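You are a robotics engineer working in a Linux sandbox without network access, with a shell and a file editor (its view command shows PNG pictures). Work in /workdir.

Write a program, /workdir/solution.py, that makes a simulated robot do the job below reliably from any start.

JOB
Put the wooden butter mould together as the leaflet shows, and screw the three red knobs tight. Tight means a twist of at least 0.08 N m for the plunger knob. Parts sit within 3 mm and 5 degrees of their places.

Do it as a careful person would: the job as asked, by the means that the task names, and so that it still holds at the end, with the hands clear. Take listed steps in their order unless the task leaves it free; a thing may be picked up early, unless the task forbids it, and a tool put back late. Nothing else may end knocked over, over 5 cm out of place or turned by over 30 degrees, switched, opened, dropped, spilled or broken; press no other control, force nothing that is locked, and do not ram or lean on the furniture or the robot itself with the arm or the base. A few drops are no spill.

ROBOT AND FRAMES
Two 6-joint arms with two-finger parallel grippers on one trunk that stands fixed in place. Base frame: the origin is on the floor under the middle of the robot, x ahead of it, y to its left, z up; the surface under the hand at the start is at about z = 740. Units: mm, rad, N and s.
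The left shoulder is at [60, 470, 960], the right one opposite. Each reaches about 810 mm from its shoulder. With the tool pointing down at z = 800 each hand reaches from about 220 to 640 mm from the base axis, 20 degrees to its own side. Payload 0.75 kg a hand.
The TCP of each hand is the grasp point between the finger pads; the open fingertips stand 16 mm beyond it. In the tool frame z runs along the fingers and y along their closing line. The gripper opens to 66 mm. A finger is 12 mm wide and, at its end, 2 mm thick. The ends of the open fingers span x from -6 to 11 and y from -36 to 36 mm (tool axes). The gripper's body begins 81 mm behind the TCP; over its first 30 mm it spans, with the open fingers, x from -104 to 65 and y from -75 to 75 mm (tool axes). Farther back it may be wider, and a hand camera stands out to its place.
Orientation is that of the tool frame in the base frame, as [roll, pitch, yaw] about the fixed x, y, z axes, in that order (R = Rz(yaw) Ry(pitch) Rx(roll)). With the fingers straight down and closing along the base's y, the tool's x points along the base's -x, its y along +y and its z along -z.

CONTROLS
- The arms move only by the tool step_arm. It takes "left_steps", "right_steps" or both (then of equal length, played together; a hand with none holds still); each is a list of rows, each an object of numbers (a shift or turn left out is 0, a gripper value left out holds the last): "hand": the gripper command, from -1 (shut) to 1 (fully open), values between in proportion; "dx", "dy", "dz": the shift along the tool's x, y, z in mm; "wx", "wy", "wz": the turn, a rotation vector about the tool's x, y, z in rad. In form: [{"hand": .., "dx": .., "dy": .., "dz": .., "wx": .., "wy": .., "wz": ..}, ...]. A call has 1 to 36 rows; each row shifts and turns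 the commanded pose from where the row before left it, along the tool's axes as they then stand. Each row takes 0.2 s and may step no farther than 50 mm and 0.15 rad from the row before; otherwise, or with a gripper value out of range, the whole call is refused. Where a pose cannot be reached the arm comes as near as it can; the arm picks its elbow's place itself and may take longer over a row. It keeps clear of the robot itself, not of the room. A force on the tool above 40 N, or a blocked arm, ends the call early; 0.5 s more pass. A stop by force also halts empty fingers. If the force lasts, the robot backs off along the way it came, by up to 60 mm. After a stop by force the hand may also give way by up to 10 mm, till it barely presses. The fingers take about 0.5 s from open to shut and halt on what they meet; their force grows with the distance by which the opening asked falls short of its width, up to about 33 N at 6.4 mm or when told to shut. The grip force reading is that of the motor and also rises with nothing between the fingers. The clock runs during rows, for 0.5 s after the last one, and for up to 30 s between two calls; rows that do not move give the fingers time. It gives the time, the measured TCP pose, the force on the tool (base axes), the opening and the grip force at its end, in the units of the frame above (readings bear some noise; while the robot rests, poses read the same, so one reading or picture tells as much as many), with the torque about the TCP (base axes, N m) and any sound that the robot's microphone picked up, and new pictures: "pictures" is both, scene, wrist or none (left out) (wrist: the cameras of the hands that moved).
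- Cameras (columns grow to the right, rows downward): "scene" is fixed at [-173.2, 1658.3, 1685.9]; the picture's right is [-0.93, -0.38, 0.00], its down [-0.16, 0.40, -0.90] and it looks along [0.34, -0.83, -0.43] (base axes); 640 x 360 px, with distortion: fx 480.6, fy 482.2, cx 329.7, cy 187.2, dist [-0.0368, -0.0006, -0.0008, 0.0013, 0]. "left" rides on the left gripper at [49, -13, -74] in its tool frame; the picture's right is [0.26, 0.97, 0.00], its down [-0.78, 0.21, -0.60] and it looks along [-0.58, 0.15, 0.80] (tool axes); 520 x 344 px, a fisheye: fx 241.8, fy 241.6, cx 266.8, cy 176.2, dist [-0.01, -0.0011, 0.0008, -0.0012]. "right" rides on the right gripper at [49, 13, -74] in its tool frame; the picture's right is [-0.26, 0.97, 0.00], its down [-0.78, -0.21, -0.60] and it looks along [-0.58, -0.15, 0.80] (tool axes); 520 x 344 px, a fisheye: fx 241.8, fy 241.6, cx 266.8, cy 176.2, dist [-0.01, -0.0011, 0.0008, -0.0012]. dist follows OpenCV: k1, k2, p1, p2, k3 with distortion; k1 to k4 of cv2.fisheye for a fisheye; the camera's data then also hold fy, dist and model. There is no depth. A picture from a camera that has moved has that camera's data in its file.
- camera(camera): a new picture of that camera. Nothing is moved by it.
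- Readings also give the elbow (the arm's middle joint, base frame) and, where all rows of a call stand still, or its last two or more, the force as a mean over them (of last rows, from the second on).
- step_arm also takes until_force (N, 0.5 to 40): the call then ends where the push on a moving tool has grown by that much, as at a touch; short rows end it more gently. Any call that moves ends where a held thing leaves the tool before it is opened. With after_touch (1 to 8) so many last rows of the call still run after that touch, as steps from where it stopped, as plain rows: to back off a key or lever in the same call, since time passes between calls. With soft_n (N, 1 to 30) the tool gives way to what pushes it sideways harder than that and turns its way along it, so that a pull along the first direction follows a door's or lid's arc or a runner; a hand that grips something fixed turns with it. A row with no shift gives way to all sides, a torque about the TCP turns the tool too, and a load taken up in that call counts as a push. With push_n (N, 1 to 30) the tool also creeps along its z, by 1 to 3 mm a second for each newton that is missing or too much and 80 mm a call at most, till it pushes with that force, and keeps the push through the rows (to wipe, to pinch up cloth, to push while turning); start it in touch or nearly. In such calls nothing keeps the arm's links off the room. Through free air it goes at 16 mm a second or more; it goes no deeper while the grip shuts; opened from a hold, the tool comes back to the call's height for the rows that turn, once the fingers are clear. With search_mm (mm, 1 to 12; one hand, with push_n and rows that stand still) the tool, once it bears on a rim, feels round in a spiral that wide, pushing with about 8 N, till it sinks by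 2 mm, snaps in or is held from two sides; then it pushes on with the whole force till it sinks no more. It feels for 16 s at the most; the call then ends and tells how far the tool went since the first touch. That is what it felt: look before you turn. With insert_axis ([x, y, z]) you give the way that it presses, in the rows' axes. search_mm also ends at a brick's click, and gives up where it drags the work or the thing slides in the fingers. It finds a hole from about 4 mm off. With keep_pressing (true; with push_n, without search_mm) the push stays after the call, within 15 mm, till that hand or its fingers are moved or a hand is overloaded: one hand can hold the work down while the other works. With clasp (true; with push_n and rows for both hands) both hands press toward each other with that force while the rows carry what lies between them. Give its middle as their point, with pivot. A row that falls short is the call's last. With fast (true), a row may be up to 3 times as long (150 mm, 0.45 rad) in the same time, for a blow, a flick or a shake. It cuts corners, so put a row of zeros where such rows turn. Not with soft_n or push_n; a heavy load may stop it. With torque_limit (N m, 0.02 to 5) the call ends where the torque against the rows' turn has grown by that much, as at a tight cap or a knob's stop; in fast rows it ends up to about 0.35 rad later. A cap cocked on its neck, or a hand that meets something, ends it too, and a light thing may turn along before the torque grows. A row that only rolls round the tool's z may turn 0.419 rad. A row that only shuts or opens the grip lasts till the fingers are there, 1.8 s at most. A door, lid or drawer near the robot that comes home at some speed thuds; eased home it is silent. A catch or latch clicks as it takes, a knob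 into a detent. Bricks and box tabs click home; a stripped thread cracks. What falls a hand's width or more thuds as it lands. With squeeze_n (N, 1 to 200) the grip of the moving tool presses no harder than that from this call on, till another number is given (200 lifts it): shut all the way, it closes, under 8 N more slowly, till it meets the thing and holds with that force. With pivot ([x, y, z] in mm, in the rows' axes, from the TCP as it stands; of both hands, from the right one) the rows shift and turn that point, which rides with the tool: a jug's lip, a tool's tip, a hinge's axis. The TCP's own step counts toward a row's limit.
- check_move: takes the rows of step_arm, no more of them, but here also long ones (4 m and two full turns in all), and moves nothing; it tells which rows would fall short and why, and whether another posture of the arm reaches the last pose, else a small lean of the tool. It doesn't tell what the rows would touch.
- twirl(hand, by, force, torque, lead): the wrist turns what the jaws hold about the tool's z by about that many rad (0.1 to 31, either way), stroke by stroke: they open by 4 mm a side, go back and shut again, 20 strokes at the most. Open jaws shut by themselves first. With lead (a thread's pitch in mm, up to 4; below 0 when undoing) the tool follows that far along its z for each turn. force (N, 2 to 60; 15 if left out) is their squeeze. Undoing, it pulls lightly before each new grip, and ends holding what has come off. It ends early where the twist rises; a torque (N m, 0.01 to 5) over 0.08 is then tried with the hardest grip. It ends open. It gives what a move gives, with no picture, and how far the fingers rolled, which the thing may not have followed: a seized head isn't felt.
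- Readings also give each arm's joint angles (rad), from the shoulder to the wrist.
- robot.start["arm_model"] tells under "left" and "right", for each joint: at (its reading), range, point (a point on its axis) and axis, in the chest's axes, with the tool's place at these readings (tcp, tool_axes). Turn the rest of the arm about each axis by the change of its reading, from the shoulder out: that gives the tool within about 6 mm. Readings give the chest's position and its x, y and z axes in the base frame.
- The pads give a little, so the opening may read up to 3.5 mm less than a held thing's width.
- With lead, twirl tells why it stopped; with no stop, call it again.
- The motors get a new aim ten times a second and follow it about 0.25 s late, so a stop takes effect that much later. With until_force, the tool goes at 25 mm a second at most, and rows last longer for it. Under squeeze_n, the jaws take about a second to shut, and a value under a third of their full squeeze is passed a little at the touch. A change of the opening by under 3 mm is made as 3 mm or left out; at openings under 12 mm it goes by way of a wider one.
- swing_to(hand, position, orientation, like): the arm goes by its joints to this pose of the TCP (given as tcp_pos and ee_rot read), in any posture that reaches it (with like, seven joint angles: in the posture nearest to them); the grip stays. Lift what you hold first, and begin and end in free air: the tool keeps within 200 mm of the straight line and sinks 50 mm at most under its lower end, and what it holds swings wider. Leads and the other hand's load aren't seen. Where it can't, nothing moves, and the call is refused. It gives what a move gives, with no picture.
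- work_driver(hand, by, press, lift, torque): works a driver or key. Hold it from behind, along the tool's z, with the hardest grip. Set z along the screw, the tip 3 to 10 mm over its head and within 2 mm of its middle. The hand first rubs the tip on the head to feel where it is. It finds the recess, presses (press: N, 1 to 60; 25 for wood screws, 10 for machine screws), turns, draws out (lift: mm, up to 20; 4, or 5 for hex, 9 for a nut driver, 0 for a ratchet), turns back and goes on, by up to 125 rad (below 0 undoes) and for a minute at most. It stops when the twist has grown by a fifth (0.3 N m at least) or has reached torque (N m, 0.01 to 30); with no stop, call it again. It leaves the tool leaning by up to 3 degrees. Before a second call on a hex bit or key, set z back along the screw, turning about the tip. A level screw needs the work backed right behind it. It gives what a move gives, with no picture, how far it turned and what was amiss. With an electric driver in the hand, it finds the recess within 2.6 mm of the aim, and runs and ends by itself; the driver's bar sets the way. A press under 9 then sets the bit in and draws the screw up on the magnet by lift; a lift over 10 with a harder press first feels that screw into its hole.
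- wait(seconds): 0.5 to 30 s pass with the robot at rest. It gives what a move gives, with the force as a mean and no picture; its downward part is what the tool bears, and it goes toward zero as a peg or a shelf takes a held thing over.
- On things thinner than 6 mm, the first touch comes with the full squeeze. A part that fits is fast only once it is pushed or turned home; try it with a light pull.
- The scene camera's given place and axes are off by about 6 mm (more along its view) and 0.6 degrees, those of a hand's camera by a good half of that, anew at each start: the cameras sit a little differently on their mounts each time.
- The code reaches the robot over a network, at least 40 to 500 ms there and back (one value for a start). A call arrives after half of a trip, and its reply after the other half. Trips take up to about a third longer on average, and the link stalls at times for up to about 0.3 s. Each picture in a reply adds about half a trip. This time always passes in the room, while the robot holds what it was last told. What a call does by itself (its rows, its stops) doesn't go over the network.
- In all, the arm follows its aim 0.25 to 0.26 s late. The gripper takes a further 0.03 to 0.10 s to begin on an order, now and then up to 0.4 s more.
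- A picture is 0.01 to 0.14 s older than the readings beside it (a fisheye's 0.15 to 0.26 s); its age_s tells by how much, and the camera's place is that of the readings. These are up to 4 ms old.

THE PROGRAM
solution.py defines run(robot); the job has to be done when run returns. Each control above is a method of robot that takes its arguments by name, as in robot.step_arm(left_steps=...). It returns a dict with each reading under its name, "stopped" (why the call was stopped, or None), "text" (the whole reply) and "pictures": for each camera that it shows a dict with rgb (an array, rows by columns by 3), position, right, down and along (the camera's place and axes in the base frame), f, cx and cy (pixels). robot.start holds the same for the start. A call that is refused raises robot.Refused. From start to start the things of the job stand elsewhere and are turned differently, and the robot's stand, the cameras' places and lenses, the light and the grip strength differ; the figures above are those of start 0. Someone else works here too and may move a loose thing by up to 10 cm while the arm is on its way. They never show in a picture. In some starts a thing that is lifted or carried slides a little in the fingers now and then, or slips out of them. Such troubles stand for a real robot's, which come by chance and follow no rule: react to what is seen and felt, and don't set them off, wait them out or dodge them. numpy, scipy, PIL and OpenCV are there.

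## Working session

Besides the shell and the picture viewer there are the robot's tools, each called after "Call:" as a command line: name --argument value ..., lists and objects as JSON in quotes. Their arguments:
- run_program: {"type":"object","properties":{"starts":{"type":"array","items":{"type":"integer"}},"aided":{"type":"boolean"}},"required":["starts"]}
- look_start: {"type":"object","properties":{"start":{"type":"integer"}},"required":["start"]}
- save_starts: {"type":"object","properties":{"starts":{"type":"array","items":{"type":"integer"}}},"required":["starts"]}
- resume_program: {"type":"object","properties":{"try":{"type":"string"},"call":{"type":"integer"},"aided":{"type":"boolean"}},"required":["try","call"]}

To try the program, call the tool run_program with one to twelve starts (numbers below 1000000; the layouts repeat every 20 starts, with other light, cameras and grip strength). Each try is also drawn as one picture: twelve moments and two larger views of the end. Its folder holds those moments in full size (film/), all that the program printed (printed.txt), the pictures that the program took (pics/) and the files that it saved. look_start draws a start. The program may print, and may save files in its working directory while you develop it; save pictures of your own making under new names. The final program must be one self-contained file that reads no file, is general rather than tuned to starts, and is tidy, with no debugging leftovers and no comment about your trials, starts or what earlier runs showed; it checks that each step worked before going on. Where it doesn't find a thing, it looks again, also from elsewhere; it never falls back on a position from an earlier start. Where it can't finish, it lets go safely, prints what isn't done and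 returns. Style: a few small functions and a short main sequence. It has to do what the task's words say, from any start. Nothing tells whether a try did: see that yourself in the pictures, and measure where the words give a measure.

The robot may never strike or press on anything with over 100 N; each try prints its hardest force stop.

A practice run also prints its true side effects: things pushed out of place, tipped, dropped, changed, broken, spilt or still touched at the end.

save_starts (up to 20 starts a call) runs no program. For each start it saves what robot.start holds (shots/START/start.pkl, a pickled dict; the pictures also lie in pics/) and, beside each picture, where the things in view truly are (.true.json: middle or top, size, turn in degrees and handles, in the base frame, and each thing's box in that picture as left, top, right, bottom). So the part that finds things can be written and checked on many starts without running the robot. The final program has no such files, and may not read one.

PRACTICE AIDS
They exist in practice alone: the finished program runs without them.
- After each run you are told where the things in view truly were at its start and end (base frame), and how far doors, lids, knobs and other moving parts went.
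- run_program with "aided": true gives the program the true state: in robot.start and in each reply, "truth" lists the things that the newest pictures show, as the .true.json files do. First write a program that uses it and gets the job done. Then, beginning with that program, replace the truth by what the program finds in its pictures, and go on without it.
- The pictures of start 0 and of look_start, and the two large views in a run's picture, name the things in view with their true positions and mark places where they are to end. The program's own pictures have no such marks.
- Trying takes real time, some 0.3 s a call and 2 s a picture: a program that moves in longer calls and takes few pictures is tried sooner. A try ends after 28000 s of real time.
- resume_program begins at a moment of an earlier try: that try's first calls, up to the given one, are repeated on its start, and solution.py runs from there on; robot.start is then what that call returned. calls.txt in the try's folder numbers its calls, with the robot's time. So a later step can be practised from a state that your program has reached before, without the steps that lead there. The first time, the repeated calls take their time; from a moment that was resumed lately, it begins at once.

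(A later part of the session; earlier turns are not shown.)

Call:
run_program --starts '[110,111,112,113,114,115,116,117,118,119]'

```text
start 110: the program ran to its end; ended at 1507 s after 1263 calls; force stops 0; side effects: none; picture: runs/037_start110/film.png
truly, at the start (base frame, mm): mould base middle [445.0, -33.0, 751.0], turned 94.0 degrees; mould side middle [501.0, 282.0, 776.0], turned -94.0 degrees; mould side middle [543.0, 278.0, 776.0], turned -94.0 degrees; mould divider middle [462.0, -322.0, 772.0], turned -102.0 degrees; mould divider middle [505.0, -331.0, 772.0], turned -102.0 degrees; mould end middle [548.0, -340.0, 788.0], turned -102.0 degrees; mould end middle [591.0, -349.0, 788.0], turned -102.0 degrees; butter plunger middle [685.0, 105.0, 785.0], turned -72.0 degrees; butter plunger middle [377.0, 200.0, 785.0], turned -142.0 degrees; butter plunger middle [731.0, 375.0, 785.0], turned -111.0 degrees; mould yoke middle [596.0, -88.0, 746.0], turned 70.0 degrees; plunger knob middle [420.0, -500.0, 753.0], turned -85.0 degrees; plunger knob middle [395.0, -288.0, 753.0], turned 96.0 degrees; plunger knob middle [734.0, -384.0, 753.0], turned 88.0 degrees; short draining rack middle [527.0, -336.0, 750.0], turned -102.0 degrees
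truly, at the end (base frame, mm): mould base middle [322.0, -34.0, 751.0], turned 93.0 degrees; mould side middle [353.0, -33.0, 784.0], turned -87.0 degrees; mould side middle [290.0, -35.0, 784.0], turned -87.0 degrees; mould divider middle [323.0, -65.0, 788.0], turned -178.0 degrees; mould divider middle [320.0, -3.0, 787.0], turned -178.0 degrees; mould end middle [327.0, -127.0, 803.0], turned -177.0 degrees; mould end middle [316.0, 59.0, 803.0], turned -177.0 degrees; butter plunger middle [322.0, -34.0, 808.0], turned -89.0 degrees; mould yoke middle [322.0, -34.0, 832.0], turned 93.0 degrees; plunger knob middle [325.0, -96.0, 855.0], turned -26.0 degrees; plunger knob middle [318.0, 28.0, 855.0], turned 175.0 degrees; plunger knob middle [322.0, -34.0, 855.0], turned 43.0 degrees; short draining rack middle [527.0, -336.0, 750.0], turned -102.0 degrees; long draining rack middle [522.0, 280.0, 750.0], turned -94.0 degrees
The mould is together and its knobs are tight.

start 111: the program ran to its end; ended at 1639 s after 1206 calls; force stops 0; side effects: none; picture: runs/037_start111/film.png
truly, at the start (base frame, mm): mould base middle [399.0, -85.0, 751.0], turned -170.0 degrees; mould side middle [459.0, 260.0, 776.0], turned -90.0 degrees; mould side middle [501.0, 260.0, 776.0], turned -90.0 degrees; mould divider middle [484.0, -271.0, 772.0], turned -91.0 degrees; mould divider middle [528.0, -272.0, 772.0], turned -91.0 degrees; mould end middle [572.0, -273.0, 788.0], turned -91.0 degrees; mould end middle [616.0, -274.0, 788.0], turned -91.0 degrees; butter plunger middle [284.0, 70.0, 785.0], turned 1.0 degrees; butter plunger middle [612.0, 135.0, 785.0], turned -123.0 degrees; butter plunger middle [652.0, 303.0, 785.0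], turned -55.0 degrees; mould yoke middle [602.0, -41.0, 746.0], turned -82.0 degrees; plunger knob middle [572.0, -408.0, 753.0], turned 166.0 degrees; plunger knob middle [369.0, -397.0, 753.0], turned -154.0 degrees; plunger knob middle [674.0, -294.0, 753.0], turned 128.0 degrees; short draining rack middle [550.0, -272.0, 750.0], turned -91.0 degrees; long draining rack middle [480.0, 260.0, 750.0], turned -90.0 degrees
truly, at the end (base frame, mm): mould base middle [342.0, -32.0, 751.0], turned -174.0 degrees; mould side middle [338.0, -1.0, 784.0], turned 6.0 degrees; mould side middle [344.0, -63.0, 784.0], turned 6.0 degrees; mould divider middle [373.0, -29.0, 788.0], turned -85.0 degrees; mould divider middle [310.0, -35.0, 788.0], turned -85.0 degrees; mould end middle [434.0, -23.0, 803.0], turned 95.0 degrees; mould end middle [249.0, -41.0, 803.0], turned -84.0 degrees; butter plunger middle [403.0, -26.0, 808.0], turned -85.0 degrees; butter plunger middle [341.0, -32.0, 808.0], turned -178.0 degrees; butter plunger middle [279.0, -38.0, 808.0], turned 94.0 degrees; mould yoke middle [342.0, -32.0, 832.0], turned 5.0 degrees; plunger knob middle [279.0, -38.0, 855.0], turned -167.0 degrees; plunger knob middle [403.0, -26.0, 855.0], turned -108.0 degrees; plunger knob middle [341.0, -32.0, 855.0], turned -127.0 degrees; long draining rack middle [479.0, 260.0, 750.0], turned -90.0 degrees; short draining rack middle [547.0, -273.0, 750.0], turned -91.0 degrees
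Trying again: the left arm stopped (stopped in row 8 (left hand): the held thing left the tool; the commanded pose is now the measured one).
Trying again: the knob is not where it was.
The mould is together and its knobs are tight.

start 112: the program ran to its end; ended at 1786 s after 1288 calls; force stops 0; side effects: none; picture: runs/037_start112/film.png
truly, at the start (base frame, mm): mould base middle [514.0, 85.0, 751.0], turned -91.0 degrees; mould side middle [349.0, 298.0, 776.0], turned -95.0 degrees; mould side middle [390.0, 295.0, 776.0], turned -95.0 degrees; mould divider middle [472.0, -183.0, 772.0], turned -89.0 degrees; mould divider middle [516.0, -182.0, 772.0], turned -89.0 degrees; mould end middle [560.0, -181.0, 788.0], turned -89.0 degrees; mould end middle [604.0, -180.0, 788.0], turned -89.0 degrees; butter plunger middle [756.0, 421.0, 785.0], turned 6.0 degrees; butter plunger middle [641.0, 323.0, 785.0], turned 23.0 degrees; butter plunger middle [356.0, 72.0, 785.0], turned 39.0 degrees; mould yoke middle [655.0, 97.0, 746.0], turned -77.0 degrees; plunger knob middle [311.0, -274.0, 753.0], turned -69.0 degrees; plunger knob middle [569.0, -332.0, 753.0], turned -125.0 degrees; plunger knob middle [287.0, -85.0, 753.0], turned -111.0 degrees; short draining rack middle [538.0, -181.0, 750.0], turned -89.0 degrees; long draining rack middle [369.0, 297.0, 750.0], turned -95.0 degrees
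truly, at the end (base frame, mm): mould base middle [318.0, -32.0, 751.0], turned -95.0 degrees; mould side middle [350.0, -34.0, 784.0], turned -95.0 degrees; mould side middle [287.0, -28.0, 784.0], turned -95.0 degrees; mould divider middle [316.0, -62.0, 788.0], turned 175.0 degrees; mould divider middle [321.0, 0.0, 788.0], turned 175.0 degrees; mould end middle [311.0, -124.0, 803.0], turned -5.0 degrees; mould end middle [326.0, 61.0, 803.0], turned -5.0 degrees; butter plunger middle [318.0, -31.0, 808.0], turned -98.0 degrees; butter plunger middle [324.0, 31.0, 808.0], turned -5.0 degrees; mould yoke middle [318.0, -31.0, 832.0], turned -95.0 degrees; plunger knob middle [324.0, 31.0, 855.0], turned -35.0 degrees; plunger knob middle [318.0, -31.0, 855.0], turned -81.0 degrees; plunger knob middle [314.0, -93.0, 855.0], turned -138.0 degrees; long draining rack middle [369.0, 297.0, 750.0], turned -95.0 degrees
The mould is together and its knobs are tight.

start 113: the program ran to its end; ended at 1597 s after 1188 calls; force stops 0; side effects: none; picture: runs/037_start113/film.png
truly, at the start (base frame, mm): mould base middle [416.0, 64.0, 751.0], turned 130.0 degrees; mould side middle [488.0, 365.0, 776.0], turned -94.0 degrees; mould side middle [529.0, 362.0, 776.0], turned -94.0 degrees; mould divider middle [380.0, -182.0, 772.0], turned -92.0 degrees; mould divider middle [424.0, -183.0, 772.0], turned -92.0 degrees; mould end middle [468.0, -184.0, 788.0], turned -92.0 degrees; mould end middle [512.0, -186.0, 788.0], turned -92.0 degrees; butter plunger middle [776.0, 367.0, 785.0], turned -169.0 degrees; butter plunger middle [392.0, 428.0, 785.0], turned 6.0 degrees; butter plunger middle [634.0, 313.0, 785.0], turned 175.0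 degrees; mould yoke middle [625.0, 39.0, 746.0], turned -98.0 degrees; plunger knob middle [619.0, -248.0, 753.0], turned -95.0 degrees; plunger knob middle [467.0, -432.0, 753.0], turned 121.0 degrees; plunger knob middle [275.0, -232.0, 753.0], turned 46.0 degrees; short draining rack middle [446.0, -184.0, 750.0], turned -92.0 degrees; long draining rack middle [508.0, 363.0, 750.0], turned -94.0 degrees
truly, at the end (base frame, mm): mould base middle [338.0, -36.0, 751.0], turned 174.0 degrees; mould side middle [341.0, -5.0, 784.0], turned -6.0 degrees; mould side middle [335.0, -67.0, 784.0], turned 174.0 degrees; mould divider middle [369.0, -39.0, 788.0], turned -96.0 degrees; mould divider middle [306.0, -33.0, 788.0], turned -96.0 degrees; mould end middle [431.0, -45.0, 803.0], turned -96.0 degrees; mould end middle [245.0, -27.0, 803.0], turned -96.0 degrees; butter plunger middle [338.0, -36.0, 808.0], turned 171.0 degrees; butter plunger middle [400.0, -42.0, 808.0], turned 174.0 degrees; butter plunger middle [276.0, -30.0, 808.0], turned 172.0 degrees; mould yoke middle [338.0, -36.0, 832.0], turned -6.0 degrees; plunger knob middle [276.0, -30.0, 855.0], turned 134.0 degrees; plunger knob middle [400.0, -42.0, 855.0], turned 63.0 degrees; long draining rack middle [508.0, 363.0, 750.0], turned -94.0 degrees; short draining rack middle [446.0, -184.0, 750.0], turned -92.0 degrees
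The mould is together and its knobs are tight.

start 114: the program ran to its end; ended at 1544 s after 1147 calls; force stops 0; side effects: none; picture: runs/037_start114/film.png
truly, at the start (base frame, mm): mould base middle [415.0, 37.0, 751.0], turned 176.0 degrees; mould side middle [322.0, 399.0, 776.0], turned -79.0 degrees; mould side middle [363.0, 407.0, 776.0], turned -79.0 degrees; mould divider middle [383.0, -167.0, 772.0], turned -93.0 degrees; mould divider middle [427.0, -169.0, 772.0], turned -93.0 degrees; mould end middle [471.0, -172.0, 788.0], turned -93.0 degrees; mould end middle [515.0, -174.0, 788.0], turned -93.0 degrees; butter plunger middle [518.0, 604.0, 785.0], turned 174.0 degrees; butter plunger middle [651.0, 375.0, 785.0], turned 155.0 degrees; butter plunger middle [657.0, 142.0, 785.0], turned -124.0 degrees; mould yoke middle [356.0, 193.0, 746.0], turned -2.0 degrees; plunger knob middle [720.0, -223.0, 753.0], turned -90.0 degrees; plunger knob middle [590.0, -318.0, 753.0], turned 110.0 degrees; plunger knob middle [651.0, -145.0, 753.0], turned -133.0 degrees; short draining rack middle [449.0, -170.0, 750.0], turned -93.0 degrees; long draining rack middle [343.0, 403.0, 750.0], turned -79.0 degrees
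truly, at the end (base frame, mm): mould base middle [330.0, -12.0, 751.0], turned 176.0 degrees; mould side middle [326.0, -44.0, 784.0], turned -4.0 degrees; mould side middle [331.0, 19.0, 784.0], turned -4.0 degrees; mould divider middle [297.0, -10.0, 788.0], turned -95.0 degrees; mould divider middle [360.0, -15.0, 788.0], turned -95.0 degrees; mould end middle [237.0, -5.0, 803.0], turned -95.0 degrees; mould end middle [422.0, -20.0, 803.0], turned 85.0 degrees; butter plunger middle [267.0, -7.0, 808.0], turned 86.0 degrees; butter plunger middle [390.0, -18.0, 808.0], turned 85.0 degrees; butter plunger middle [329.0, -12.0, 808.0], turned -98.0 degrees; mould yoke middle [329.0, -13.0, 832.0], turned -5.0 degrees; plunger knob middle [329.0, -12.0, 855.0], turned 59.0 degrees; plunger knob middle [267.0, -7.0, 855.0], turned 161.0 degrees; plunger knob middle [390.0, -18.0, 855.0], turned -6.0 degrees; long draining rack middle [343.0, 403.0, 750.0], turned -79.0 degrees; short draining rack middle [449.0, -170.0, 750.0], turned -93.0 degrees
The mould is together and its knobs are tight.

start 115: the program ran to its end; ended at 1662 s after 1228 calls; force stops 0; side effects: none; picture: runs/037_start115/film.png
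truly, at the start (base frame, mm): mould base middle [511.0, 38.0, 751.0], turned -90.0 degrees; mould side middle [367.0, 383.0, 776.0], turned -114.0 degrees; mould side middle [405.0, 366.0, 776.0], turned -114.0 degrees; mould divider middle [537.0, -226.0, 772.0], turned -79.0 degrees; mould divider middle [580.0, -218.0, 772.0], turned -79.0 degrees; mould end middle [623.0, -209.0, 788.0], turned -79.0 degrees; mould end middle [667.0, -201.0, 788.0], turned -79.0 degrees; butter plunger middle [595.0, 415.0, 785.0], turned 85.0 degrees; butter plunger middle [682.0, 371.0, 785.0], turned -40.0 degrees; butter plunger middle [331.0, 36.0, 785.0], turned -30.0 degrees; mould yoke middle [663.0, 82.0, 746.0], turned -98.0 degrees; plunger knob middle [394.0, -146.0, 753.0], turned -13.0 degrees; plunger knob middle [423.0, -229.0, 753.0], turned 97.0 degrees; plunger knob middle [364.0, -333.0, 753.0], turned -72.0 degrees; short draining rack middle [602.0, -214.0, 750.0], turned -79.0 degrees
truly, at the end (base frame, mm): mould base middle [281.0, -15.0, 751.0], turned -90.0 degrees; mould side middle [249.0, -14.0, 784.0], turned 90.0 degrees; mould side middle [312.0, -14.0, 784.0], turned 90.0 degrees; mould divider middle [281.0, 17.0, 788.0], turned 180.0 degrees; mould divider middle [280.0, -46.0, 788.0], turned 180.0 degrees; mould end middle [281.0, 78.0, 803.0], turned 0.0 degrees; mould end middle [280.0, -108.0, 803.0], turned 0.0 degrees; butter plunger middle [281.0, -77.0, 808.0], turned -2.0 degrees; butter plunger middle [281.0, -14.0, 808.0], turned -93.0 degrees; butter plunger middle [281.0, 48.0, 808.0], turned -1.0 degrees; mould yoke middle [280.0, -14.0, 832.0], turned -90.0 degrees; plunger knob middle [281.0, -14.0, 855.0], turned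 14.0 degrees; plunger knob middle [281.0, -77.0, 855.0], turned 138.0 degrees; plunger knob middle [281.0, 48.0, 855.0], turned -37.0 degrees; long draining rack middle [386.0, 375.0, 750.0], turned -114.0 degrees
Trying again: the knob is not where it was.
The mould is together and its knobs are tight.

start 116: the program ran to its end; ended at 1849 s after 1203 calls; force stops 0; side effects: none; picture: runs/037_start116/film.png
truly, at the start (base frame, mm): mould base middle [516.0, 41.0, 751.0], turned -88.0 degrees; mould side middle [356.0, 356.0, 776.0], turned -67.0 degrees; mould side middle [395.0, 372.0, 776.0], turned -67.0 degrees; mould divider middle [420.0, -243.0, 772.0], turned -82.0 degrees; mould divider middle [464.0, -237.0, 772.0], turned -82.0 degrees; mould end middle [507.0, -231.0, 788.0], turned -82.0 degrees; mould end middle [551.0, -225.0, 788.0], turned -82.0 degrees; butter plunger middle [607.0, 346.0, 785.0], turned 158.0 degrees; butter plunger middle [597.0, 441.0, 785.0], turned 29.0 degrees; butter plunger middle [681.0, 249.0, 785.0], turned -81.0 degrees; mould yoke middle [639.0, 69.0, 746.0], turned -93.0 degrees; plunger knob middle [620.0, -271.0, 753.0], turned 11.0 degrees; plunger knob middle [329.0, 48.0, 753.0], turned -28.0 degrees; plunger knob middle [584.0, -393.0, 753.0], turned -1.0 degrees; long draining rack middle [376.0, 364.0, 750.0], turned -67.0 degrees; short draining rack middle [485.0, -234.0, 750.0], turned -82.0 degrees
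truly, at the end (base frame, mm): mould base middle [299.0, -27.0, 751.0], turned -87.0 degrees; mould side middle [268.0, -27.0, 784.0], turned -87.0 degrees; mould side middle [331.0, -24.0, 784.0], turned -88.0 degrees; mould divider middle [298.0, 6.0, 788.0], turned -178.0 degrees; mould divider middle [301.0, -57.0, 787.0], turned -178.0 degrees; mould end middle [295.0, 67.0, 803.0], turned -178.0 degrees; mould end middle [303.0, -119.0, 803.0], turned -178.0 degrees; butter plunger middle [303.0, -88.0, 808.0], turned 91.0 degrees; butter plunger middle [297.0, 37.0, 808.0], turned 3.0 degrees; butter plunger middle [299.0, -26.0, 808.0], turned -91.0 degrees; mould yoke middle [299.0, -25.0, 832.0], turned -88.0 degrees; plunger knob middle [299.0, -26.0, 855.0], turned 78.0 degrees; plunger knob middle [297.0, 37.0, 855.0], turned -16.0 degrees; plunger knob middle [303.0, -88.0, 855.0], turned 49.0 degrees; long draining rack middle [376.0, 364.0, 750.0], turned -67.0 degrees; short draining rack middle [485.0, -234.0, 750.0], turned -82.0 degrees
The mould is together and its knobs are tight.

start 117: the program ran to its end; ended at 1874 s after 1228 calls; force stops 0; side effects: none; picture: runs/037_start117/film.png
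truly, at the start (base frame, mm): mould base middle [390.0, 47.0, 751.0], turned -85.0 degrees; mould side middle [414.0, 401.0, 776.0], turned -118.0 degrees; mould side middle [451.0, 381.0, 776.0], turned -118.0 degrees; mould divider middle [410.0, -217.0, 772.0], turned -101.0 degrees; mould divider middle [453.0, -226.0, 772.0], turned -101.0 degrees; mould end middle [496.0, -234.0, 788.0], turned -101.0 degrees; mould end middle [540.0, -242.0, 788.0], turned -101.0 degrees; butter plunger middle [603.0, 279.0, 785.0], turned 167.0 degrees; butter plunger middle [687.0, 417.0, 785.0], turned 48.0 degrees; butter plunger middle [568.0, 205.0, 785.0], turned 175.0 degrees; mould yoke middle [593.0, 40.0, 746.0], turned 49.0 degrees; plunger knob middle [642.0, -348.0, 753.0], turned 111.0 degrees; plunger knob middle [638.0, -153.0, 753.0], turned 79.0 degrees; plunger knob middle [520.0, -366.0, 753.0], turned -153.0 degrees; short draining rack middle [475.0, -230.0, 750.0], turned -101.0 degrees; long draining rack middle [433.0, 391.0, 750.0], turned -118.0 degrees
truly, at the end (base frame, mm): mould base middle [291.0, -21.0, 751.0], turned -85.0 degrees; mould side middle [260.0, -23.0, 784.0], turned 95.0 degrees; mould side middle [322.0, -17.0, 784.0], turned 95.0 degrees; mould divider middle [288.0, 11.0, 788.0], turned -175.0 degrees; mould divider middle [294.0, -51.0, 787.0], turned -175.0 degrees; mould end middle [283.0, 72.0, 803.0], turned 5.0 degrees; mould end middle [299.0, -113.0, 803.0], turned -175.0 degrees; butter plunger middle [296.0, -81.0, 808.0], turned 95.0 degrees; butter plunger middle [291.0, -20.0, 808.0], turned 3.0 degrees; mould yoke middle [291.0, -20.0, 832.0], turned -85.0 degrees; plunger knob middle [296.0, -81.0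, 855.0], turned 162.0 degrees; plunger knob middle [291.0, -20.0, 855.0], turned 84.0 degrees; plunger knob middle [286.0, 42.0, 855.0], turned -150.0 degrees; long draining rack middle [433.0, 391.0, 750.0], turned -118.0 degrees; short draining rack middle [475.0, -230.0, 750.0], turned -101.0 degrees
Trying again: the plunger is not where it was.
The mould is together and its knobs are tight.

start 118: the program ran to its end; ended at 1615 s after 1204 calls; force stops 0; side effects: none; picture: runs/037_start118/film.png
truly, at the start (base frame, mm): mould base middle [511.0, 47.0, 751.0], turned -91.0 degrees; mould side middle [503.0, 376.0, 776.0], turned -92.0 degrees; mould side middle [545.0, 375.0, 776.0], turned -92.0 degrees; mould divider middle [539.0, -187.0, 772.0], turned -99.0 degrees; mould divider middle [582.0, -194.0, 772.0], turned -99.0 degrees; mould end middle [626.0, -200.0, 788.0], turned -99.0 degrees; mould end middle [669.0, -207.0, 788.0], turned -99.0 degrees; butter plunger middle [622.0, 464.0, 785.0], turned 80.0 degrees; butter plunger middle [245.0, 135.0, 785.0], turned -69.0 degrees; butter plunger middle [332.0, 65.0, 785.0], turned -55.0 degrees; mould yoke middle [659.0, 133.0, 746.0], turned -82.0 degrees; plunger knob middle [437.0, -451.0, 753.0], turned -74.0 degrees; plunger knob middle [322.0, -36.0, 753.0], turned -175.0 degrees; plunger knob middle [468.0, -188.0, 753.0], turned 110.0 degrees; short draining rack middle [604.0, -197.0, 750.0], turned -99.0 degrees; long draining rack middle [524.0, 375.0, 750.0], turned -92.0 degrees
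truly, at the end (base frame, mm): mould base middle [277.0, -47.0, 751.0], turned -87.0 degrees; mould side middle [370.0, -37.0, 761.0], turned -87.0 degrees; mould side middle [246.0, -49.0, 784.0], turned -87.0 degrees; mould divider middle [387.0, -67.0, 793.0], turned -171.0 degrees; mould divider middle [383.0, -5.0, 793.0], turned -169.0 degrees; mould end middle [392.0, -129.0, 793.0], turned 20.0 degrees; mould end middle [384.0, 57.0, 793.0], turned 164.0 degrees; butter plunger middle [280.0, -46.0, 808.0], turned 2.0 degrees; butter plunger middle [276.0, 16.0, 808.0], turned -87.0 degrees; butter plunger middle [392.0, -97.0, 791.0], turned -87.0 degrees; mould yoke middle [417.0, -34.0, 792.0], turned -87.0 degrees; plunger knob middle [437.0, -451.0, 753.0], turned -74.0 degrees; plunger knob middle [447.0, -94.0, 791.0], turned 93.0 degrees; plunger knob middle [468.0, -188.0, 753.0], turned 110.0 degrees; long draining rack middle [523.0, 376.0, 750.0], turned -92.0 degrees
Trying again: the knob sits askew in the fingers.
Stopped, as the knob cannot be found. Not done: fit the next knob, fit the next knob, fit the next knob.

start 119: the program ran to its end; ended at 1511 s after 1154 calls; force stops 0; side effects: none; picture: runs/037_start119/film.png
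truly, at the start (base frame, mm): mould base middle [418.0, 61.0, 751.0], turned -4.0 degrees; mould side middle [358.0, 318.0, 776.0], turned -75.0 degrees; mould side middle [399.0, 329.0, 776.0], turned -75.0 degrees; mould divider middle [554.0, -194.0, 772.0], turned -90.0 degrees; mould divider middle [598.0, -194.0, 772.0], turned -90.0 degrees; mould end middle [642.0, -193.0, 788.0], turned -90.0 degrees; mould end middle [686.0, -193.0, 788.0], turned -90.0 degrees; butter plunger middle [639.0, 397.0, 785.0], turned -57.0 degrees; butter plunger middle [682.0, 551.0, 785.0], turned 166.0 degrees; butter plunger middle [669.0, 301.0, 785.0], turned -131.0 degrees; mould yoke middle [650.0, 113.0, 746.0], turned 108.0 degrees; plunger knob middle [450.0, -305.0, 753.0], turned 156.0 degrees; plunger knob middle [393.0, -74.0, 753.0], turned -63.0 degrees; plunger knob middle [318.0, -233.0, 753.0], turned -170.0 degrees; long draining rack middle [378.0, 324.0, 750.0], turned -75.0 degrees; short draining rack middle [620.0, -193.0, 750.0], turned -90.0 degrees
truly, at the end (base frame, mm): mould base middle [333.0, -27.0, 751.0], turned -4.0 degrees; mould side middle [331.0, -58.0, 784.0], turned 176.0 degrees; mould side middle [335.0, 5.0, 784.0], turned -4.0 degrees; mould divider middle [301.0, -25.0, 788.0], turned -94.0 degrees; mould divider middle [364.0, -29.0, 788.0], turned 86.0 degrees; mould end middle [240.0, -21.0, 803.0], turned -94.0 degrees; mould end middle [426.0, -32.0, 803.0], turned -94.0 degrees; butter plunger middle [271.0, -22.0, 808.0], turned -4.0 degrees; butter plunger middle [395.0, -30.0, 808.0], turned 87.0 degrees; butter plunger middle [333.0, -27.0, 808.0], turned 174.0 degrees; mould yoke middle [333.0, -26.0, 832.0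], turned 176.0 degrees; plunger knob middle [333.0, -27.0, 855.0], turned -151.0 degrees; plunger knob middle [271.0, -22.0, 855.0], turned -108.0 degrees; plunger knob middle [395.0, -30.0, 855.0], turned -127.0 degrees; long draining rack middle [378.0, 323.0, 750.0], turned -75.0 degrees
The mould is together and its knobs are tight.
```

View /workdir/runs/037_start118/film.png

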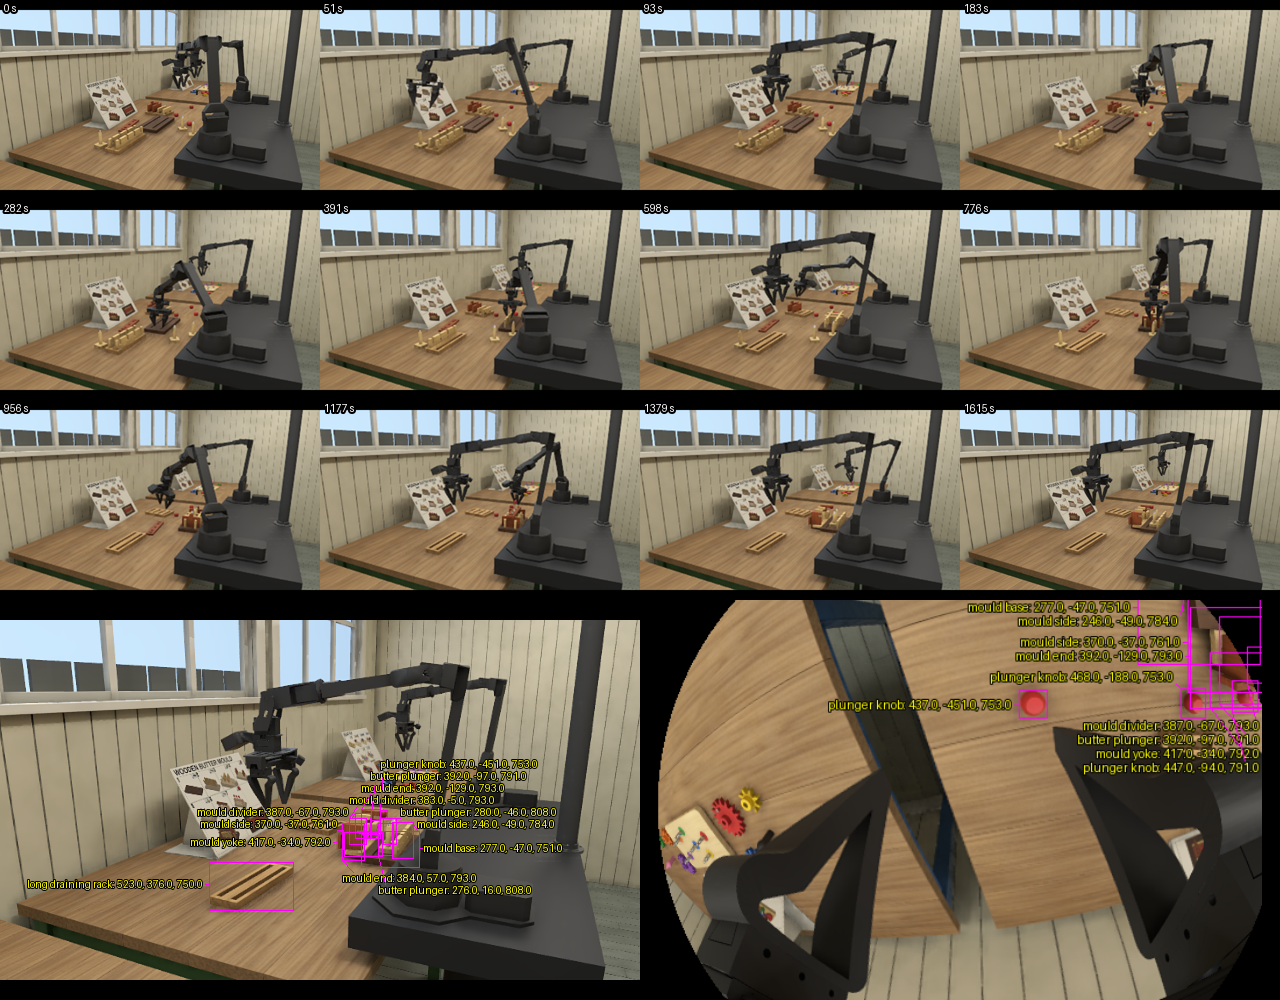

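```bash
cd /workdir; cp solution.py dev/final_037.py; rm -rf /tmp/src_037; cp -r src /tmp/src_037; ls runs/037_start118 runs/037_start118/film; ls runs/037_start118/pics | wc -l; ls runs/037_start118/pics | tail -5; cat runs/037_start118/printed.txt | cut -c1-400; head -c 1500 runs/037_start118/calls.txt; ls dev
```

```text
runs/037_start118:
calls.txt
film
film.png
pics
printed.txt
solution.py

runs/037_start118/film:
00_0s.png
01_51s.png
02_93s.png
03_183s.png
04_282s.png
05_391s.png
06_598s.png
07_776s.png
08_956s.png
09_1177s.png
10_1379s.png
11_1615s.png
226
943_right.png
971_right.json
971_right.png
989_right.json
989_right.png
Trying again: the knob sits askew in the fingers.
Stopped, as the knob cannot be found. Not done: fit the next knob, fit the next knob, fit the next knob.
1 1.0 s swing_to
2 4.4 s step_arm
3 5.3 s swing_to
4 6.1 s step_arm
5 6.9 s swing_to
6 8.3 s step_arm
7 9.2 s swing_to
8 10.0 s step_arm
9 10.8 s step_arm
10 11.8 s swing_to
11 13.6 s step_arm
12 14.4 s swing_to
13 15.4 s step_arm
14 16.3 s step_arm
15 17.2 s swing_to
16 20.4 s step_arm
17 21.3 s swing_to
18 22.3 s step_arm
19 23.1 s step_arm
20 24.1 s swing_to
21 30.1 s step_arm
22 30.9 s swing_to
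23 31.9 s step_arm
24 32.8 s step_arm
25 33.7 s swing_to
26 35.9 s step_arm
27 36.8 s swing_to
28 37.6 s step_arm
29 38.4 s step_arm
30 39.4 s swing_to
31 44.4 s step_arm
32 45.2 s swing_to
33 46.2 s step_arm
34 47.1 s step_arm
35 48.0 s swing_to
36 51.4 s step_arm
37 52.3 s swing_to
38 53.3 s step_arm
39 54.1 s step_arm
40 55.0 s swing_to
41 58.5 s step_arm
42 59.3 s swing_to
43 60.4 s step_arm
44 61.2 s step_arm
45 62.1 s swing_to
46 63.8 s step_arm
47 64.7 s swing_to
48 65.5 s step_arm
49 66.3 s swing_to
50 70.4 s step_arm
51 71.2 s swing_to
52 72.2 s step_arm
53 73.0 s step_arm
54 74.0 s swing_to
55 76.1 s step_arm
56 76.9 s swing_to
57 77.8 s step_arm
58 78.6 s step_arm
59 79.5 s swing_to
60 83.0 s step_arm
61 83.8 s swing_to
62 84.8 s step_arm
63 85.7 s step_arm
64 86.6 s swing_to
65 92.6 s step_arm
66 93.5 s swing_to
67 94.5 s step_arm
68 95.3 s step_arm
69 96.2 s swing_to
70 98.5 s step_arm
71 99.3 s swing_to
72 100.1 s step_arm
73 101.0 s step_arm
74 101.9 s swing_to
75 106.9 s step_arm
76 107.8 s swing_to
77 108.8 s step_arm
78 109.6 s step_arm
79 110.5 s swing_to
80 114.__pycache__
a1.py
a2.py
a3.py
alt.py
b0.py
b1.py
b2.py
b2_new.txt
b2_old.txt
b3.py
b_old.txt
basic.py
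bund.py
c1.py
c2.py
c3.py
ca.pkl
cases.pkl
cb.pkl
col.pkl
col.py
d1.py
d2.py
dry.py
dv.py
e.sh
ed.py
ev.sh
f1.py
f2.py
f3.py
f4.py
fake.py
final_034.py
final_037.py
fing.pkl
fk.sh
fr.pkl
fr1.py
fr2.py
fr3.py
fr4.py
fr5.py
h1.py
h2.py
h3.py
h4.py
h5.py
h6.py
h7.py
h8.py
h9.py
hooks.py
i1.py
i2.py
i3.py
i4.py
i5.py
i6.py
i7.py
i8.py
j1.py
j2.py
j3.py
j4.py
j5.py
k1.py
k10.py
k11.py
k5.py
k6.py
k7.py
k8.py
k9.pkl
k9.py
kin0.py
l1.py
l2.py
lay.png
lay.py
leaf0.pkl
leaf10.pkl
leaf11.pkl
leaf12.pkl
leaf13.pkl
leaf2.pkl
leaf3.pkl
leaf4.pkl
leaf5.pkl
leaf6.pkl
leaf7.pkl
leaf8.pkl
m.png
mc.py
mcw.py
mcx.py
mont.py
mounts.pkl
o1.py
o1.txt
o2.py
old4.py
ov.sh
p8.py
p9.py
prog.py
prog_old.py
q1.py
q2.py
q3.py
q4.py
q5.py
q6.py
replay.txt
rp.py
s1.py
s2.py
s3.py
s5.py
s6.py
scenes.png
sl.py
sol021.py
t0.py
t1.py
th.py
tr.sh
truth0.pkl
truth10.pkl
truth11.pkl
truth12.pkl
truth2.pkl
truth3.pkl
truth4.pkl
truth5.pkl
truth6.pkl
truth8.pkl
tt.py
vis0.py
vis1.py
w1.py
w2.py
w3.py
w4.py
x1.py
```

```bash
cd /workdir; awk '$2>1090 && $2<1400' runs/037_start118/calls.txt | awk '{printf "%s@%s:%s ", $1,$2,substr($4,1,2)}'; echo; ls runs/037_start118/pics/*.png | sed 's/.*\///' | sort -n | awk -F_ '$1>880' | tr '\n' ' '; cat dev/mont.py
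```

```text
872@1090.2:st 873@1091.1:st 874@1091.9:st 875@1092.7:st 876@1093.6:st 877@1094.4:st 878@1095.2:st 879@1096.0:st 880@1096.9:st 881@1097.7:st 882@1099.3:st 883@1100.8:st 884@1101.7:sw 885@1104.5:st 886@1105.3:sw 887@1106.4:st 888@1107.2:st 889@1108.8:st 890@1109.6:st 891@1110.5:st 892@1111.3:st 893@1112.1:st 894@1112.9:st 895@1113.8:st 896@1114.6:st 897@1115.4:st 898@1116.3:st 899@1117.1:st 900@1117.9:st 901@1118.7:st 902@1119.6:st 903@1120.4:st 904@1121.2:st 905@1122.1:st 906@1122.9:st 907@1123.7:st 908@1124.5:st 909@1126.6:st 910@1127.8:st 911@1128.7:sw 912@1131.5:st 913@1132.3:sw 914@1133.4:st 915@1134.2:st 916@1135.8:st 917@1136.6:st 918@1137.5:st 919@1138.3:st 920@1139.1:st 921@1140.0:st 922@1140.8:st 923@1141.6:st 924@1142.5:st 925@1143.3:st 926@1144.1:st 927@1146.6:st 928@1147.8:st 929@1148.7:sw 930@1152.3:st 931@1153.2:sw 932@1154.2:st 933@1155.0:st 934@1156.6:st 935@1157.4:st 936@1158.3:st 937@1159.1:st 938@1159.9:st 939@1160.8:st 940@1161.6:st 941@1162.4:st 942@1163.2:st 943@1164.1:st 944@1164.9:st 945@1165.7:st 946@1166.6:st 947@1167.4:st 948@1169.8:st 949@1171.1:st 950@1172.0:sw 951@1175.0:st 952@1175.8:sw 953@1176.8:st 954@1177.7:st 955@1179.2:st 956@1180.1:st 957@1180.9:st 958@1181.7:st 959@1182.5:st 960@1183.4:st 961@1184.2:st 962@1185.0:st 963@1185.8:st 964@1186.7:st 965@1187.5:st 966@1188.3:st 967@1189.2:st 968@1190.0:st 969@1190.8:st 970@1191.7:st 971@1192.5:st 972@1194.9:st 973@1196.2:st 974@1197.0:sw 975@1200.0:st 976@1200.9:sw 977@1201.9:st 978@1202.8:st 979@1205.3:st 980@1206.1:sw 981@1208.8:st 982@1209.6:sw 983@1211.4:st 984@1212.2:st 985@1213.7:st 986@1214.9:st 987@1217.2:st 988@1218.4:st 989@1219.4:st 990@1220.3:sw 991@1224.1:st 992@1225.0:sw 993@1225.8:st 994@1226.8:st 995@1228.0:st 996@1228.9:sw 997@1233.0:st 998@1233.9:sw 999@1234.9:st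 1000@1235.7:st 1001@1236.9:st 1002@1237.8:sw 1003@1242.0:st 1004@1242.8:sw 1005@1243.7:st 1006@1244.5:st 1007@1254.1:sw 1008@1259.7:st 1009@1260.5:sw 1010@1261.6:st 1011@1262.4:sw 1012@1266.3:st 1013@1267.1:sw 1014@1267.9:st 1015@1268.8:st 1016@1269.7:sw 1017@1271.5:st 1018@1272.4:sw 1019@1273.4:st 1020@1274.2:st 1021@1275.2:sw 1022@1278.4:st 1023@1279.2:sw 1024@1280.2:st 1025@1281.1:st 1026@1282.0:sw 1027@1288.1:st 1028@1288.9:sw 1029@1290.0:st 1030@1290.8:st 1031@1291.8:sw 1032@1294.0:st 1033@1294.9:sw 1034@1295.9:st 1035@1296.7:st 1036@1297.7:sw 1037@1302.3:st 1038@1303.1:sw 1039@1304.2:st 1040@1305.0:st 1041@1305.9:sw 1042@1309.4:st 1043@1310.2:sw 1044@1311.2:st 1045@1312.0:st 1046@1313.0:sw 1047@1316.4:st 1048@1317.2:sw 1049@1318.3:st 1050@1319.1:st 1051@1320.0:sw 1052@1321.7:st 1053@1322.5:sw 1054@1323.3:st 1055@1324.2:sw 1056@1328.2:st 1057@1329.0:sw 1058@1329.9:st 1059@1330.7:st 1060@1331.6:sw 1061@1333.5:st 1062@1334.3:sw 1063@1335.1:st 1064@1336.0:st 1065@1336.9:sw 1066@1340.3:st 1067@1341.1:sw 1068@1342.2:st 1069@1343.0:st 1070@1343.9:sw 1071@1350.0:st 1072@1350.8:sw 1073@1351.9:st 1074@1352.7:st 1075@1353.6:sw 1076@1355.9:st 1077@1356.7:sw 1078@1357.5:st 1079@1358.4:st 1080@1359.3:sw 1081@1364.5:st 1082@1365.3:sw 1083@1366.3:st 1084@1367.1:st 1085@1368.1:sw 1086@1371.5:st 1087@1372.3:sw 1088@1373.4:st 1089@1374.2:st 1090@1375.1:sw 1091@1378.5:st 1092@1379.4:sw 1093@1380.4:st 1094@1381.2:st 1095@1382.9:st 1096@1383.7:sw 1097@1387.4:st 1098@1388.2:sw 1099@1389.0:st 1100@1389.8:st 
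884_right.png 901_right.png 925_right.png 943_right.png 971_right.png 989_right.png 1011_right.png 1035_right.png 1041_right.png 1051_right.png 1057_right.png 1064_right.png 1073_left.png 1078_left.png 1083_left.png 1088_left.png 1093_left.png 1098_left.png 1104_left.png 1109_left.png 1118_right.png 1123_right.png 1128_right.png 1133_right.png 1138_right.png 1143_right.png 1148_right.png 1154_right.png 1160_right.png 1166_right.png 1176_left.png 1181_left.png 1186_left.png 1191_left.png 1196_left.png 1201_left.png 1206_left.png 1211_left.png 1220_right.png 1226_right.png 1231_right.png 1236_right.png 1241_right.png 1246_right.png 1251_right.png 1256_right.png 1262_right.png import sys,cv2,numpy as np
def mont(ims,out,cols=3,scale=1.0,rot=False):
    ims=[cv2.imread(i) if isinstance(i,str) else i for i in ims]
    if rot: ims=[i[::-1,::-1] for i in ims]
    ims=[cv2.resize(i,None,fx=scale,fy=scale,interpolation=cv2.INTER_CUBIC if scale>1 else cv2.INTER_AREA) for i in ims]
    h=max(i.shape[0] for i in ims);w=max(i.shape[1] for i in ims)
    ims=[cv2.copyMakeBorder(i,0,h-i.shape[0],0,w-i.shape[1],0) for i in ims]
    while len(ims)%cols: ims.append(np.zeros_like(ims[0]))
    cv2.imwrite(out,np.vstack([np.hstack(ims[i:i+cols]) for i in range(0,len(ims),cols)]))
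if __name__=='__main__':
    mont(sys.argv[4:],'/workdir/dev/m.png',int(sys.argv[1]),float(sys.argv[2]),int(sys.argv[3]))
```

```bash
cd /workdir; wc -l src/*.py; cat src/p8_job.py
```

```text
   91 src/p1_geometry.py
  191 src/p2_shapes.py
  218 src/p3_arm.py
  199 src/p4_vision.py
  415 src/p5_scene.py
  163 src/p6_plan.py
  260 src/p7_act.py
  302 src/p8_job.py
 1839 total
# ---------------------------------------------------------------------------------------------
# The job

# Where each part goes on the base, how high above that it hovers and first meets others, which parts guide it,
# by what share it hovers nearer the base's middle, and how far the hand may lean.
Seat = namedtuple("Seat", "kind place hover entry guides_x guides_y inset lean", defaults=((), (), 0, 0.45))
CROSSPIECES = ("divider", "end")
LEAFLET = ([Seat("side", at(0, y, 16), 24, 7) for y in (-31, 31)]
           + [Seat("divider", at(x, 0, 23, np.pi / 2), 62, 27, ["side"], ["side"]) for x in (-31, 31)]
           + [Seat("end", at(x, 0, 23, np.pi / 2), 62, 27, ["side"], ["side"]) for x in (-93, 93)]
           + [Seat("plunger", at(x, 0, 23), 70, 49, CROSSPIECES, ["side"], 0.14) for x in (-62, 62, 0)]
           + [Seat("yoke", at(0, 0, 86), 40, 18, ["end"], ["end"])]
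           + [Seat("knob", at(x, 0, 102), 26, 14, ["yoke"], ["yoke"], lean=0.05) for x in (-62, 62, 0)])
STROKE, TIGHT = 2.85, 0.17


def seat_poses(scene, seat):
    """The poses that a part may take between its neighbours as they really stand."""
    base, shift = scene.base, np.zeros(3)
    for axis, kinds in enumerate((seat.guides_x, seat.guides_y)):
        guides = sorted([thing for thing in scene.named(*kinds) if thing.support is base],
                        key=lambda thing: norm(thing.place[:2, 3] - seat.place[:2, 3]))[:2]
        for guide in guides:
            beside = inv(base.pose) @ guide.pose @ inv(guide.place) @ seat.place
            shift[axis] += (beside - seat.place)[axis, 3] / len(guides)
    return base.pose @ at(*shift) @ seat.place @ symmetries(SHAPES[seat.kind])


def nearest(poses, target):
    return poses[norm(gap(target, poses)[:, 3:], axis=1).argmin()]


def sits(scene, thing, seat, proud=0):
    """Whether no corner of a thing is farther from where it belongs than can be told from a picture."""
    miss = gap(nearest(seat_poses(scene, seat), thing.pose), thing.pose)
    height = abs(miss[2]) + norm(miss[3:5] @ thing.pose[:2, 1::-1] * thing.extent[:2])
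    return norm(miss[:2]) < 5 and height < 4.8 + proud and norm(miss[3:5]) < max(0.12, 4.5 / thing.extent[0])


def check_mould(scene, view):
    if not check_standing(scene, view, scene.base, (0.8, 2.5, 7)):
        scene.base.lost = True
        raise Mishap("the mould is not where it was")


def check_both(scene, thing):
    """Measure a held part and the mould in one picture."""
    view = look(scene, thing.hand)
    if not check_held(scene, view, thing):
        raise Mishap(f"the {thing.name} is not seen in the fingers")
    check_mould(scene, view)


def check_placed(scene, arm, thing):
    """Measure the mould and a part that has been left on it. Tells whether the part was seen."""
    thing.lost, view = True, look(scene, arm)
    check_mould(scene, view)
    thing.lost = not scene.measure(view, thing)
    return not thing.lost


def bring_over(scene, move, seat):
    """Hold the part just above where it enters, and give its goal. A long one first goes to see the base's end."""
    def goal():
        return nearest(seat_poses(scene, seat), move.goal)

    def hover():
        return at(*seat.inset * (scene.base.pose - goal())[:2, 3], seat.hover) @ goal() @ inv(thing.local)

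    arm, thing = move.arm, move.thing
    aside = arm.drawn_in(at(*110 * hover()[:2, 0], max(0, 100 - seat.place[2, 3] - seat.hover)) @ hover())
    if thing.extent[0] > 100 and has_room(scene, arm, aside):
        travel(scene, arm, aside)
        check_both(scene, thing)
    travel(scene, arm, hover())
    check_both(scene, thing)
    tool = goal() @ inv(thing.local)
    if tilt(tool) > seat.lean + 0.07 or arm.leeway(tool) < -0.2:
        raise Mishap(f"the {thing.name} sits askew in the fingers")
    return goal()


def goes_home(part, goal, seat, attempt):
    return lower(part, goal, seat.entry, min(7 + attempt, 11), 0.5) < min(0.4 * seat.entry, 4.5) + 0.3 * attempt


def takes_thread(knob, goal, seat, attempt):
    """Whether a knob, pressed lightly onto its stud, resists a turn back. If so, it gets its first turn."""
    arm = knob.hand
    if lower(knob, goal, seat.entry, 5.5, 0.5) > 11.5:
        return False
    arm.relax(0.5)
    if caught := arm.roll(arm.joints[5] - 1.2, torque_limit=0.07):
        arm.relax()
        arm.roll(STROKE, torque_limit=0.15)
        knob.local = inv(arm.tool) @ at(z=7) @ goal
    return caught


def insert(scene, move, seat):
    """Lower a part into its seat. Where it catches, lift it and try again a little to one side."""
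    thing, enters = move.thing, takes_thread if seat.kind == "knob" else goes_home
    for attempt in range(10 if seat.kind == "knob" else 5):
        aside = 0.6 * np.sqrt(max(0, attempt - 1)) * turn(Z, 2.4 * attempt) @ X
        if enters(thing, at(*aside) @ bring_over(scene, move, seat), seat, attempt):
            return release(scene, thing)
        scene.loosen([thing], np.array([0.4, 0.1, 1, 0.005, 1.2 / thing.extent[0], 0.005]), 8 * Z)
    scene.base.lost = True
    raise Mishap(f"the {thing.name} does not go in")


def pinch_knob(arm, knob, squeeze):
    if not arm.shut_on(knob.pinch.width, squeeze):
        arm.open_to(66)
        arm.rise(HOVER)
        raise Mishap("the fingers missed the knob")


def run_down(arm, knob, tool):
    """Turn a knob lightly, stroke by stroke, while the hand keeps its place. Tells whether it came to its stop."""
    ease(arm, pose(), tool, -Z, 20, entry=7, slack=0.7)
    arm.relax()
    for _ in range(8):
        if norm(gap(arm.tool, tool)[:3] * (1, 1, 0.5)) > 3:
            break
        arm.roll(-STROKE)
        pinch_knob(arm, knob, 18)
        stopped = arm.roll(STROKE, torque_limit=0.1)
        arm.open_to(knob.pinch.opening)
        if stopped:
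            return True
    return False


def tighten(arm, knob, tool):
    """Turn a knob on in small steps. Tells whether its twist, beyond the wrist's friction, rose to a tight one."""
    arm.roll(0)
    ease(arm, pose(), tool, -Z, 20, entry=2, slack=0.7)
    arm.relax()
    arm.roll(arm.joints[5] + 0.05)
    enough = max(0.01, arm.mean_twist(8)) + TIGHT
    pinch_knob(arm, knob, 200)
    for _ in range(100):
        arm.roll(arm.joints[5] + 0.012)
        if tight := arm.twist > enough and arm.mean_twist(4) > enough:
            break
    arm.open_to(knob.pinch.opening)
    return tight


def screw_down(scene, knob, seat):
    """Run a knob down with the hand on its axis, then tighten it with the pads' middle. Tells whether it is tight."""
    def round_knob():
        return tool_at(*knob.middle[:2], TABLE + seat.place[2, 3] + 21, arm.line_to(knob.pose))

    arm, knob.pinch = min(scene.arms, key=lambda arm: span(arm, knob.pose)), knob.shape.pinches[0]
    arm.open_to(knob.pinch.opening)
    travel(scene, arm, at(z=HOVER) @ round_knob())
    if not check_placed(scene, arm, knob):
        return False
    knob.lost = True
    tight = run_down(arm, knob, round_knob()) and tighten(arm, knob, round_knob() @ at(-3, 0, 3.5))
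    arm.rise(HOVER)
    knob.local = seat_poses(scene, seat)[0]
    scene.forget(scene.rows[knob], [1.5, 1.5, 4, 0, 0, 0])
    return check_placed(scene, arm, knob) and tight and sits(scene, knob, seat)


def plan_seat(scene, thing, holds, seat):
    """A move that seats a part with one of its best pinches, or None."""
    goals, firm = seat_poses(scene, seat), [hold for hold in holds if hold.pinch.cost < 0.3]
    return plan(scene, thing, firm, goals, np.zeros(len(goals)), seat.lean, seat.hover)


def serves(scene, arm, seat):
    """Whether an arm could fill a seat if it held the part."""
    model = Thing(seat.kind, at(z=TABLE))
    holds = [Hold(arm, inv(model.pose) @ tool, pinch, 0) for tool, pinch in grasps(model, True)]
    return bool(plan_seat(scene, model, holds, seat))


def prepare(scene, parts, seat):
    """Do something toward a hand being able to seat one of the parts. Tells whether there was anything to do."""
    arms = [arm for arm in scene.arms if serves(scene, arm, seat)]
    if not arms:
        return clear_round(scene, scene.base)
    return (any(carry(scene, plan_aside(scene, thing, arms)) for thing in parts)
            or any(shift(scene, thing) or clear_round(scene, thing) for thing in parts))


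def advance(scene, seat):
    """Do the next thing toward filling a seat. Tells whether it is filled."""
    screwed = seat.kind == "knob"
    parts = sorted([thing for thing in scene.named(seat.kind) if thing.support is not scene.base],
                   key=lambda thing: (not thing.pinch, min(span(arm, thing.pose) for arm in scene.arms)))
    for thing in parts:
        if sits(scene, thing, seat, 9 * screwed):
            if filled := not screwed or screw_down(scene, thing, seat):
                thing.support = scene.base
                thing.place = nearest(seat.place @ symmetries(thing.shape), inv(scene.base.pose) @ thing.pose)
            return filled
    if scene.group(scene.base) == [scene.base] and not draw_base_near(scene):
        return False
    for thing in parts:
        if move := plan_seat(scene, thing, holds_on(scene, thing), seat):
            take(scene, move)
            insert(scene, move, seat)
            check_placed(scene, move.arm, thing)
            return False
    if not prepare(scene, parts, seat):
        parts[0].lost, scene.impasses = True, scene.impasses + 1
        raise (Mishap if scene.impasses < 4 else Unfinished)(f"no hand can bring the {seat.kind} to its place")
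    return False


def part_awkwardness(scene, thing, places):
    """How far a part is out of easy reach, and how much other things crowd the fingers at its middle."""
    space = np.min([room((25, 55), places, other) for other in scene.obstacles(thing)], 0)
    return 2 * np.maximum(0, np.min([span(arm, places) for arm in scene.arms], 0) - 570) + 2 * np.maximum(0, -space)


def shift(scene, thing):
    """Slide or turn over a part that no hand can stand elsewhere. Tells whether one could."""
    if thing.upright:
        return slide(scene, thing, partial(part_awkwardness, scene, thing))
    return carry(scene, plan_turn_over(scene, thing))


def clear_round(scene, thing):
    """Take away one of the loose parts that crowd a thing. Tells whether a hand could."""
    crowd = [other for other in scene.things if other is not thing and not other.support
             and clearance(thing.points(thing.pose), [other]) < 45]
    return any(carry(scene, plan_aside(scene, other, scene.arms, [other]) or plan_turn_over(scene, other))
               for other in crowd)


def base_awkwardness(scene, places):
    """How far the studs are out of the right hand's reach, the grooves out of the left's, and the trunk too near."""
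    left, right = scene.arms
    studs = np.maximum(span(right, places @ at(62)), span(right, places @ at(-62)))
    faults = studs - 560, span(left, places) - 575, 14 - room(scene.base.extent, places, scene.fixtures[0])
    return np.tensordot((2, 0.5, 3), np.maximum(0, faults), 1)


def draw_base_near(scene):
    """Do the next thing toward having the base within reach. Tells whether it is."""
    awkwardness = partial(base_awkwardness, scene)
    return awkwardness(scene.base.pose) < 20 or not slide(scene, scene.base, awkwardness)


def free_hands(scene):
    """After a mishap: put down what is still held, and note what has fallen from the fingers."""
    for thing in [thing for thing in scene.things if thing.hand]:
        carried = thing.pinch.lifts and thing.hand.opening > 3
        if move := carried and plan_aside(scene, thing, [thing.hand]):
            set_down(scene, move)
            thing.lost = True
            continue
        if carried:
            lower(thing, at(z=TABLE - thing.pose[2, 3]) @ thing.pose, slack=4)
        release(scene, thing)


def persist(scene, step):
    """Repeat a step until it tells that it is done, setting right whatever goes wrong in between."""
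    for _ in range(16):
        try:
            free_hands(scene)
            find_lost(scene)
            if step(scene):
                return
        except Mishap as mishap:
            print(f"Trying again: {mishap}.")
    raise Unfinished("a step failed too often")


def survey(scene):
    map_table(scene, tour(scene))
    return True


def withdraw(scene):
    travel(scene, scene.working, own_side(scene.working, PARK))
    return True


def run(robot):
    scene = Scene(robot)
    for arm in scene.arms:
        find_camera(scene, arm, robot.start["pictures"][arm.name])
    steps = [("find the parts", survey), ("draw the base near", draw_base_near)]
    steps += [(f"fit the next {seat.kind}", partial(advance, seat=seat)) for seat in LEAFLET]
    try:
        while steps:
            persist(scene, steps[0][1])
            steps.pop(0)
        print("The mould is together and its knobs are tight.")
    except Unfinished as reason:
        print(f"Stopped, as {reason}. Not done: {', '.join(name for name, _ in steps)}.")
    with suppress(Mishap):
        free_hands(scene)
        withdraw(scene)
```

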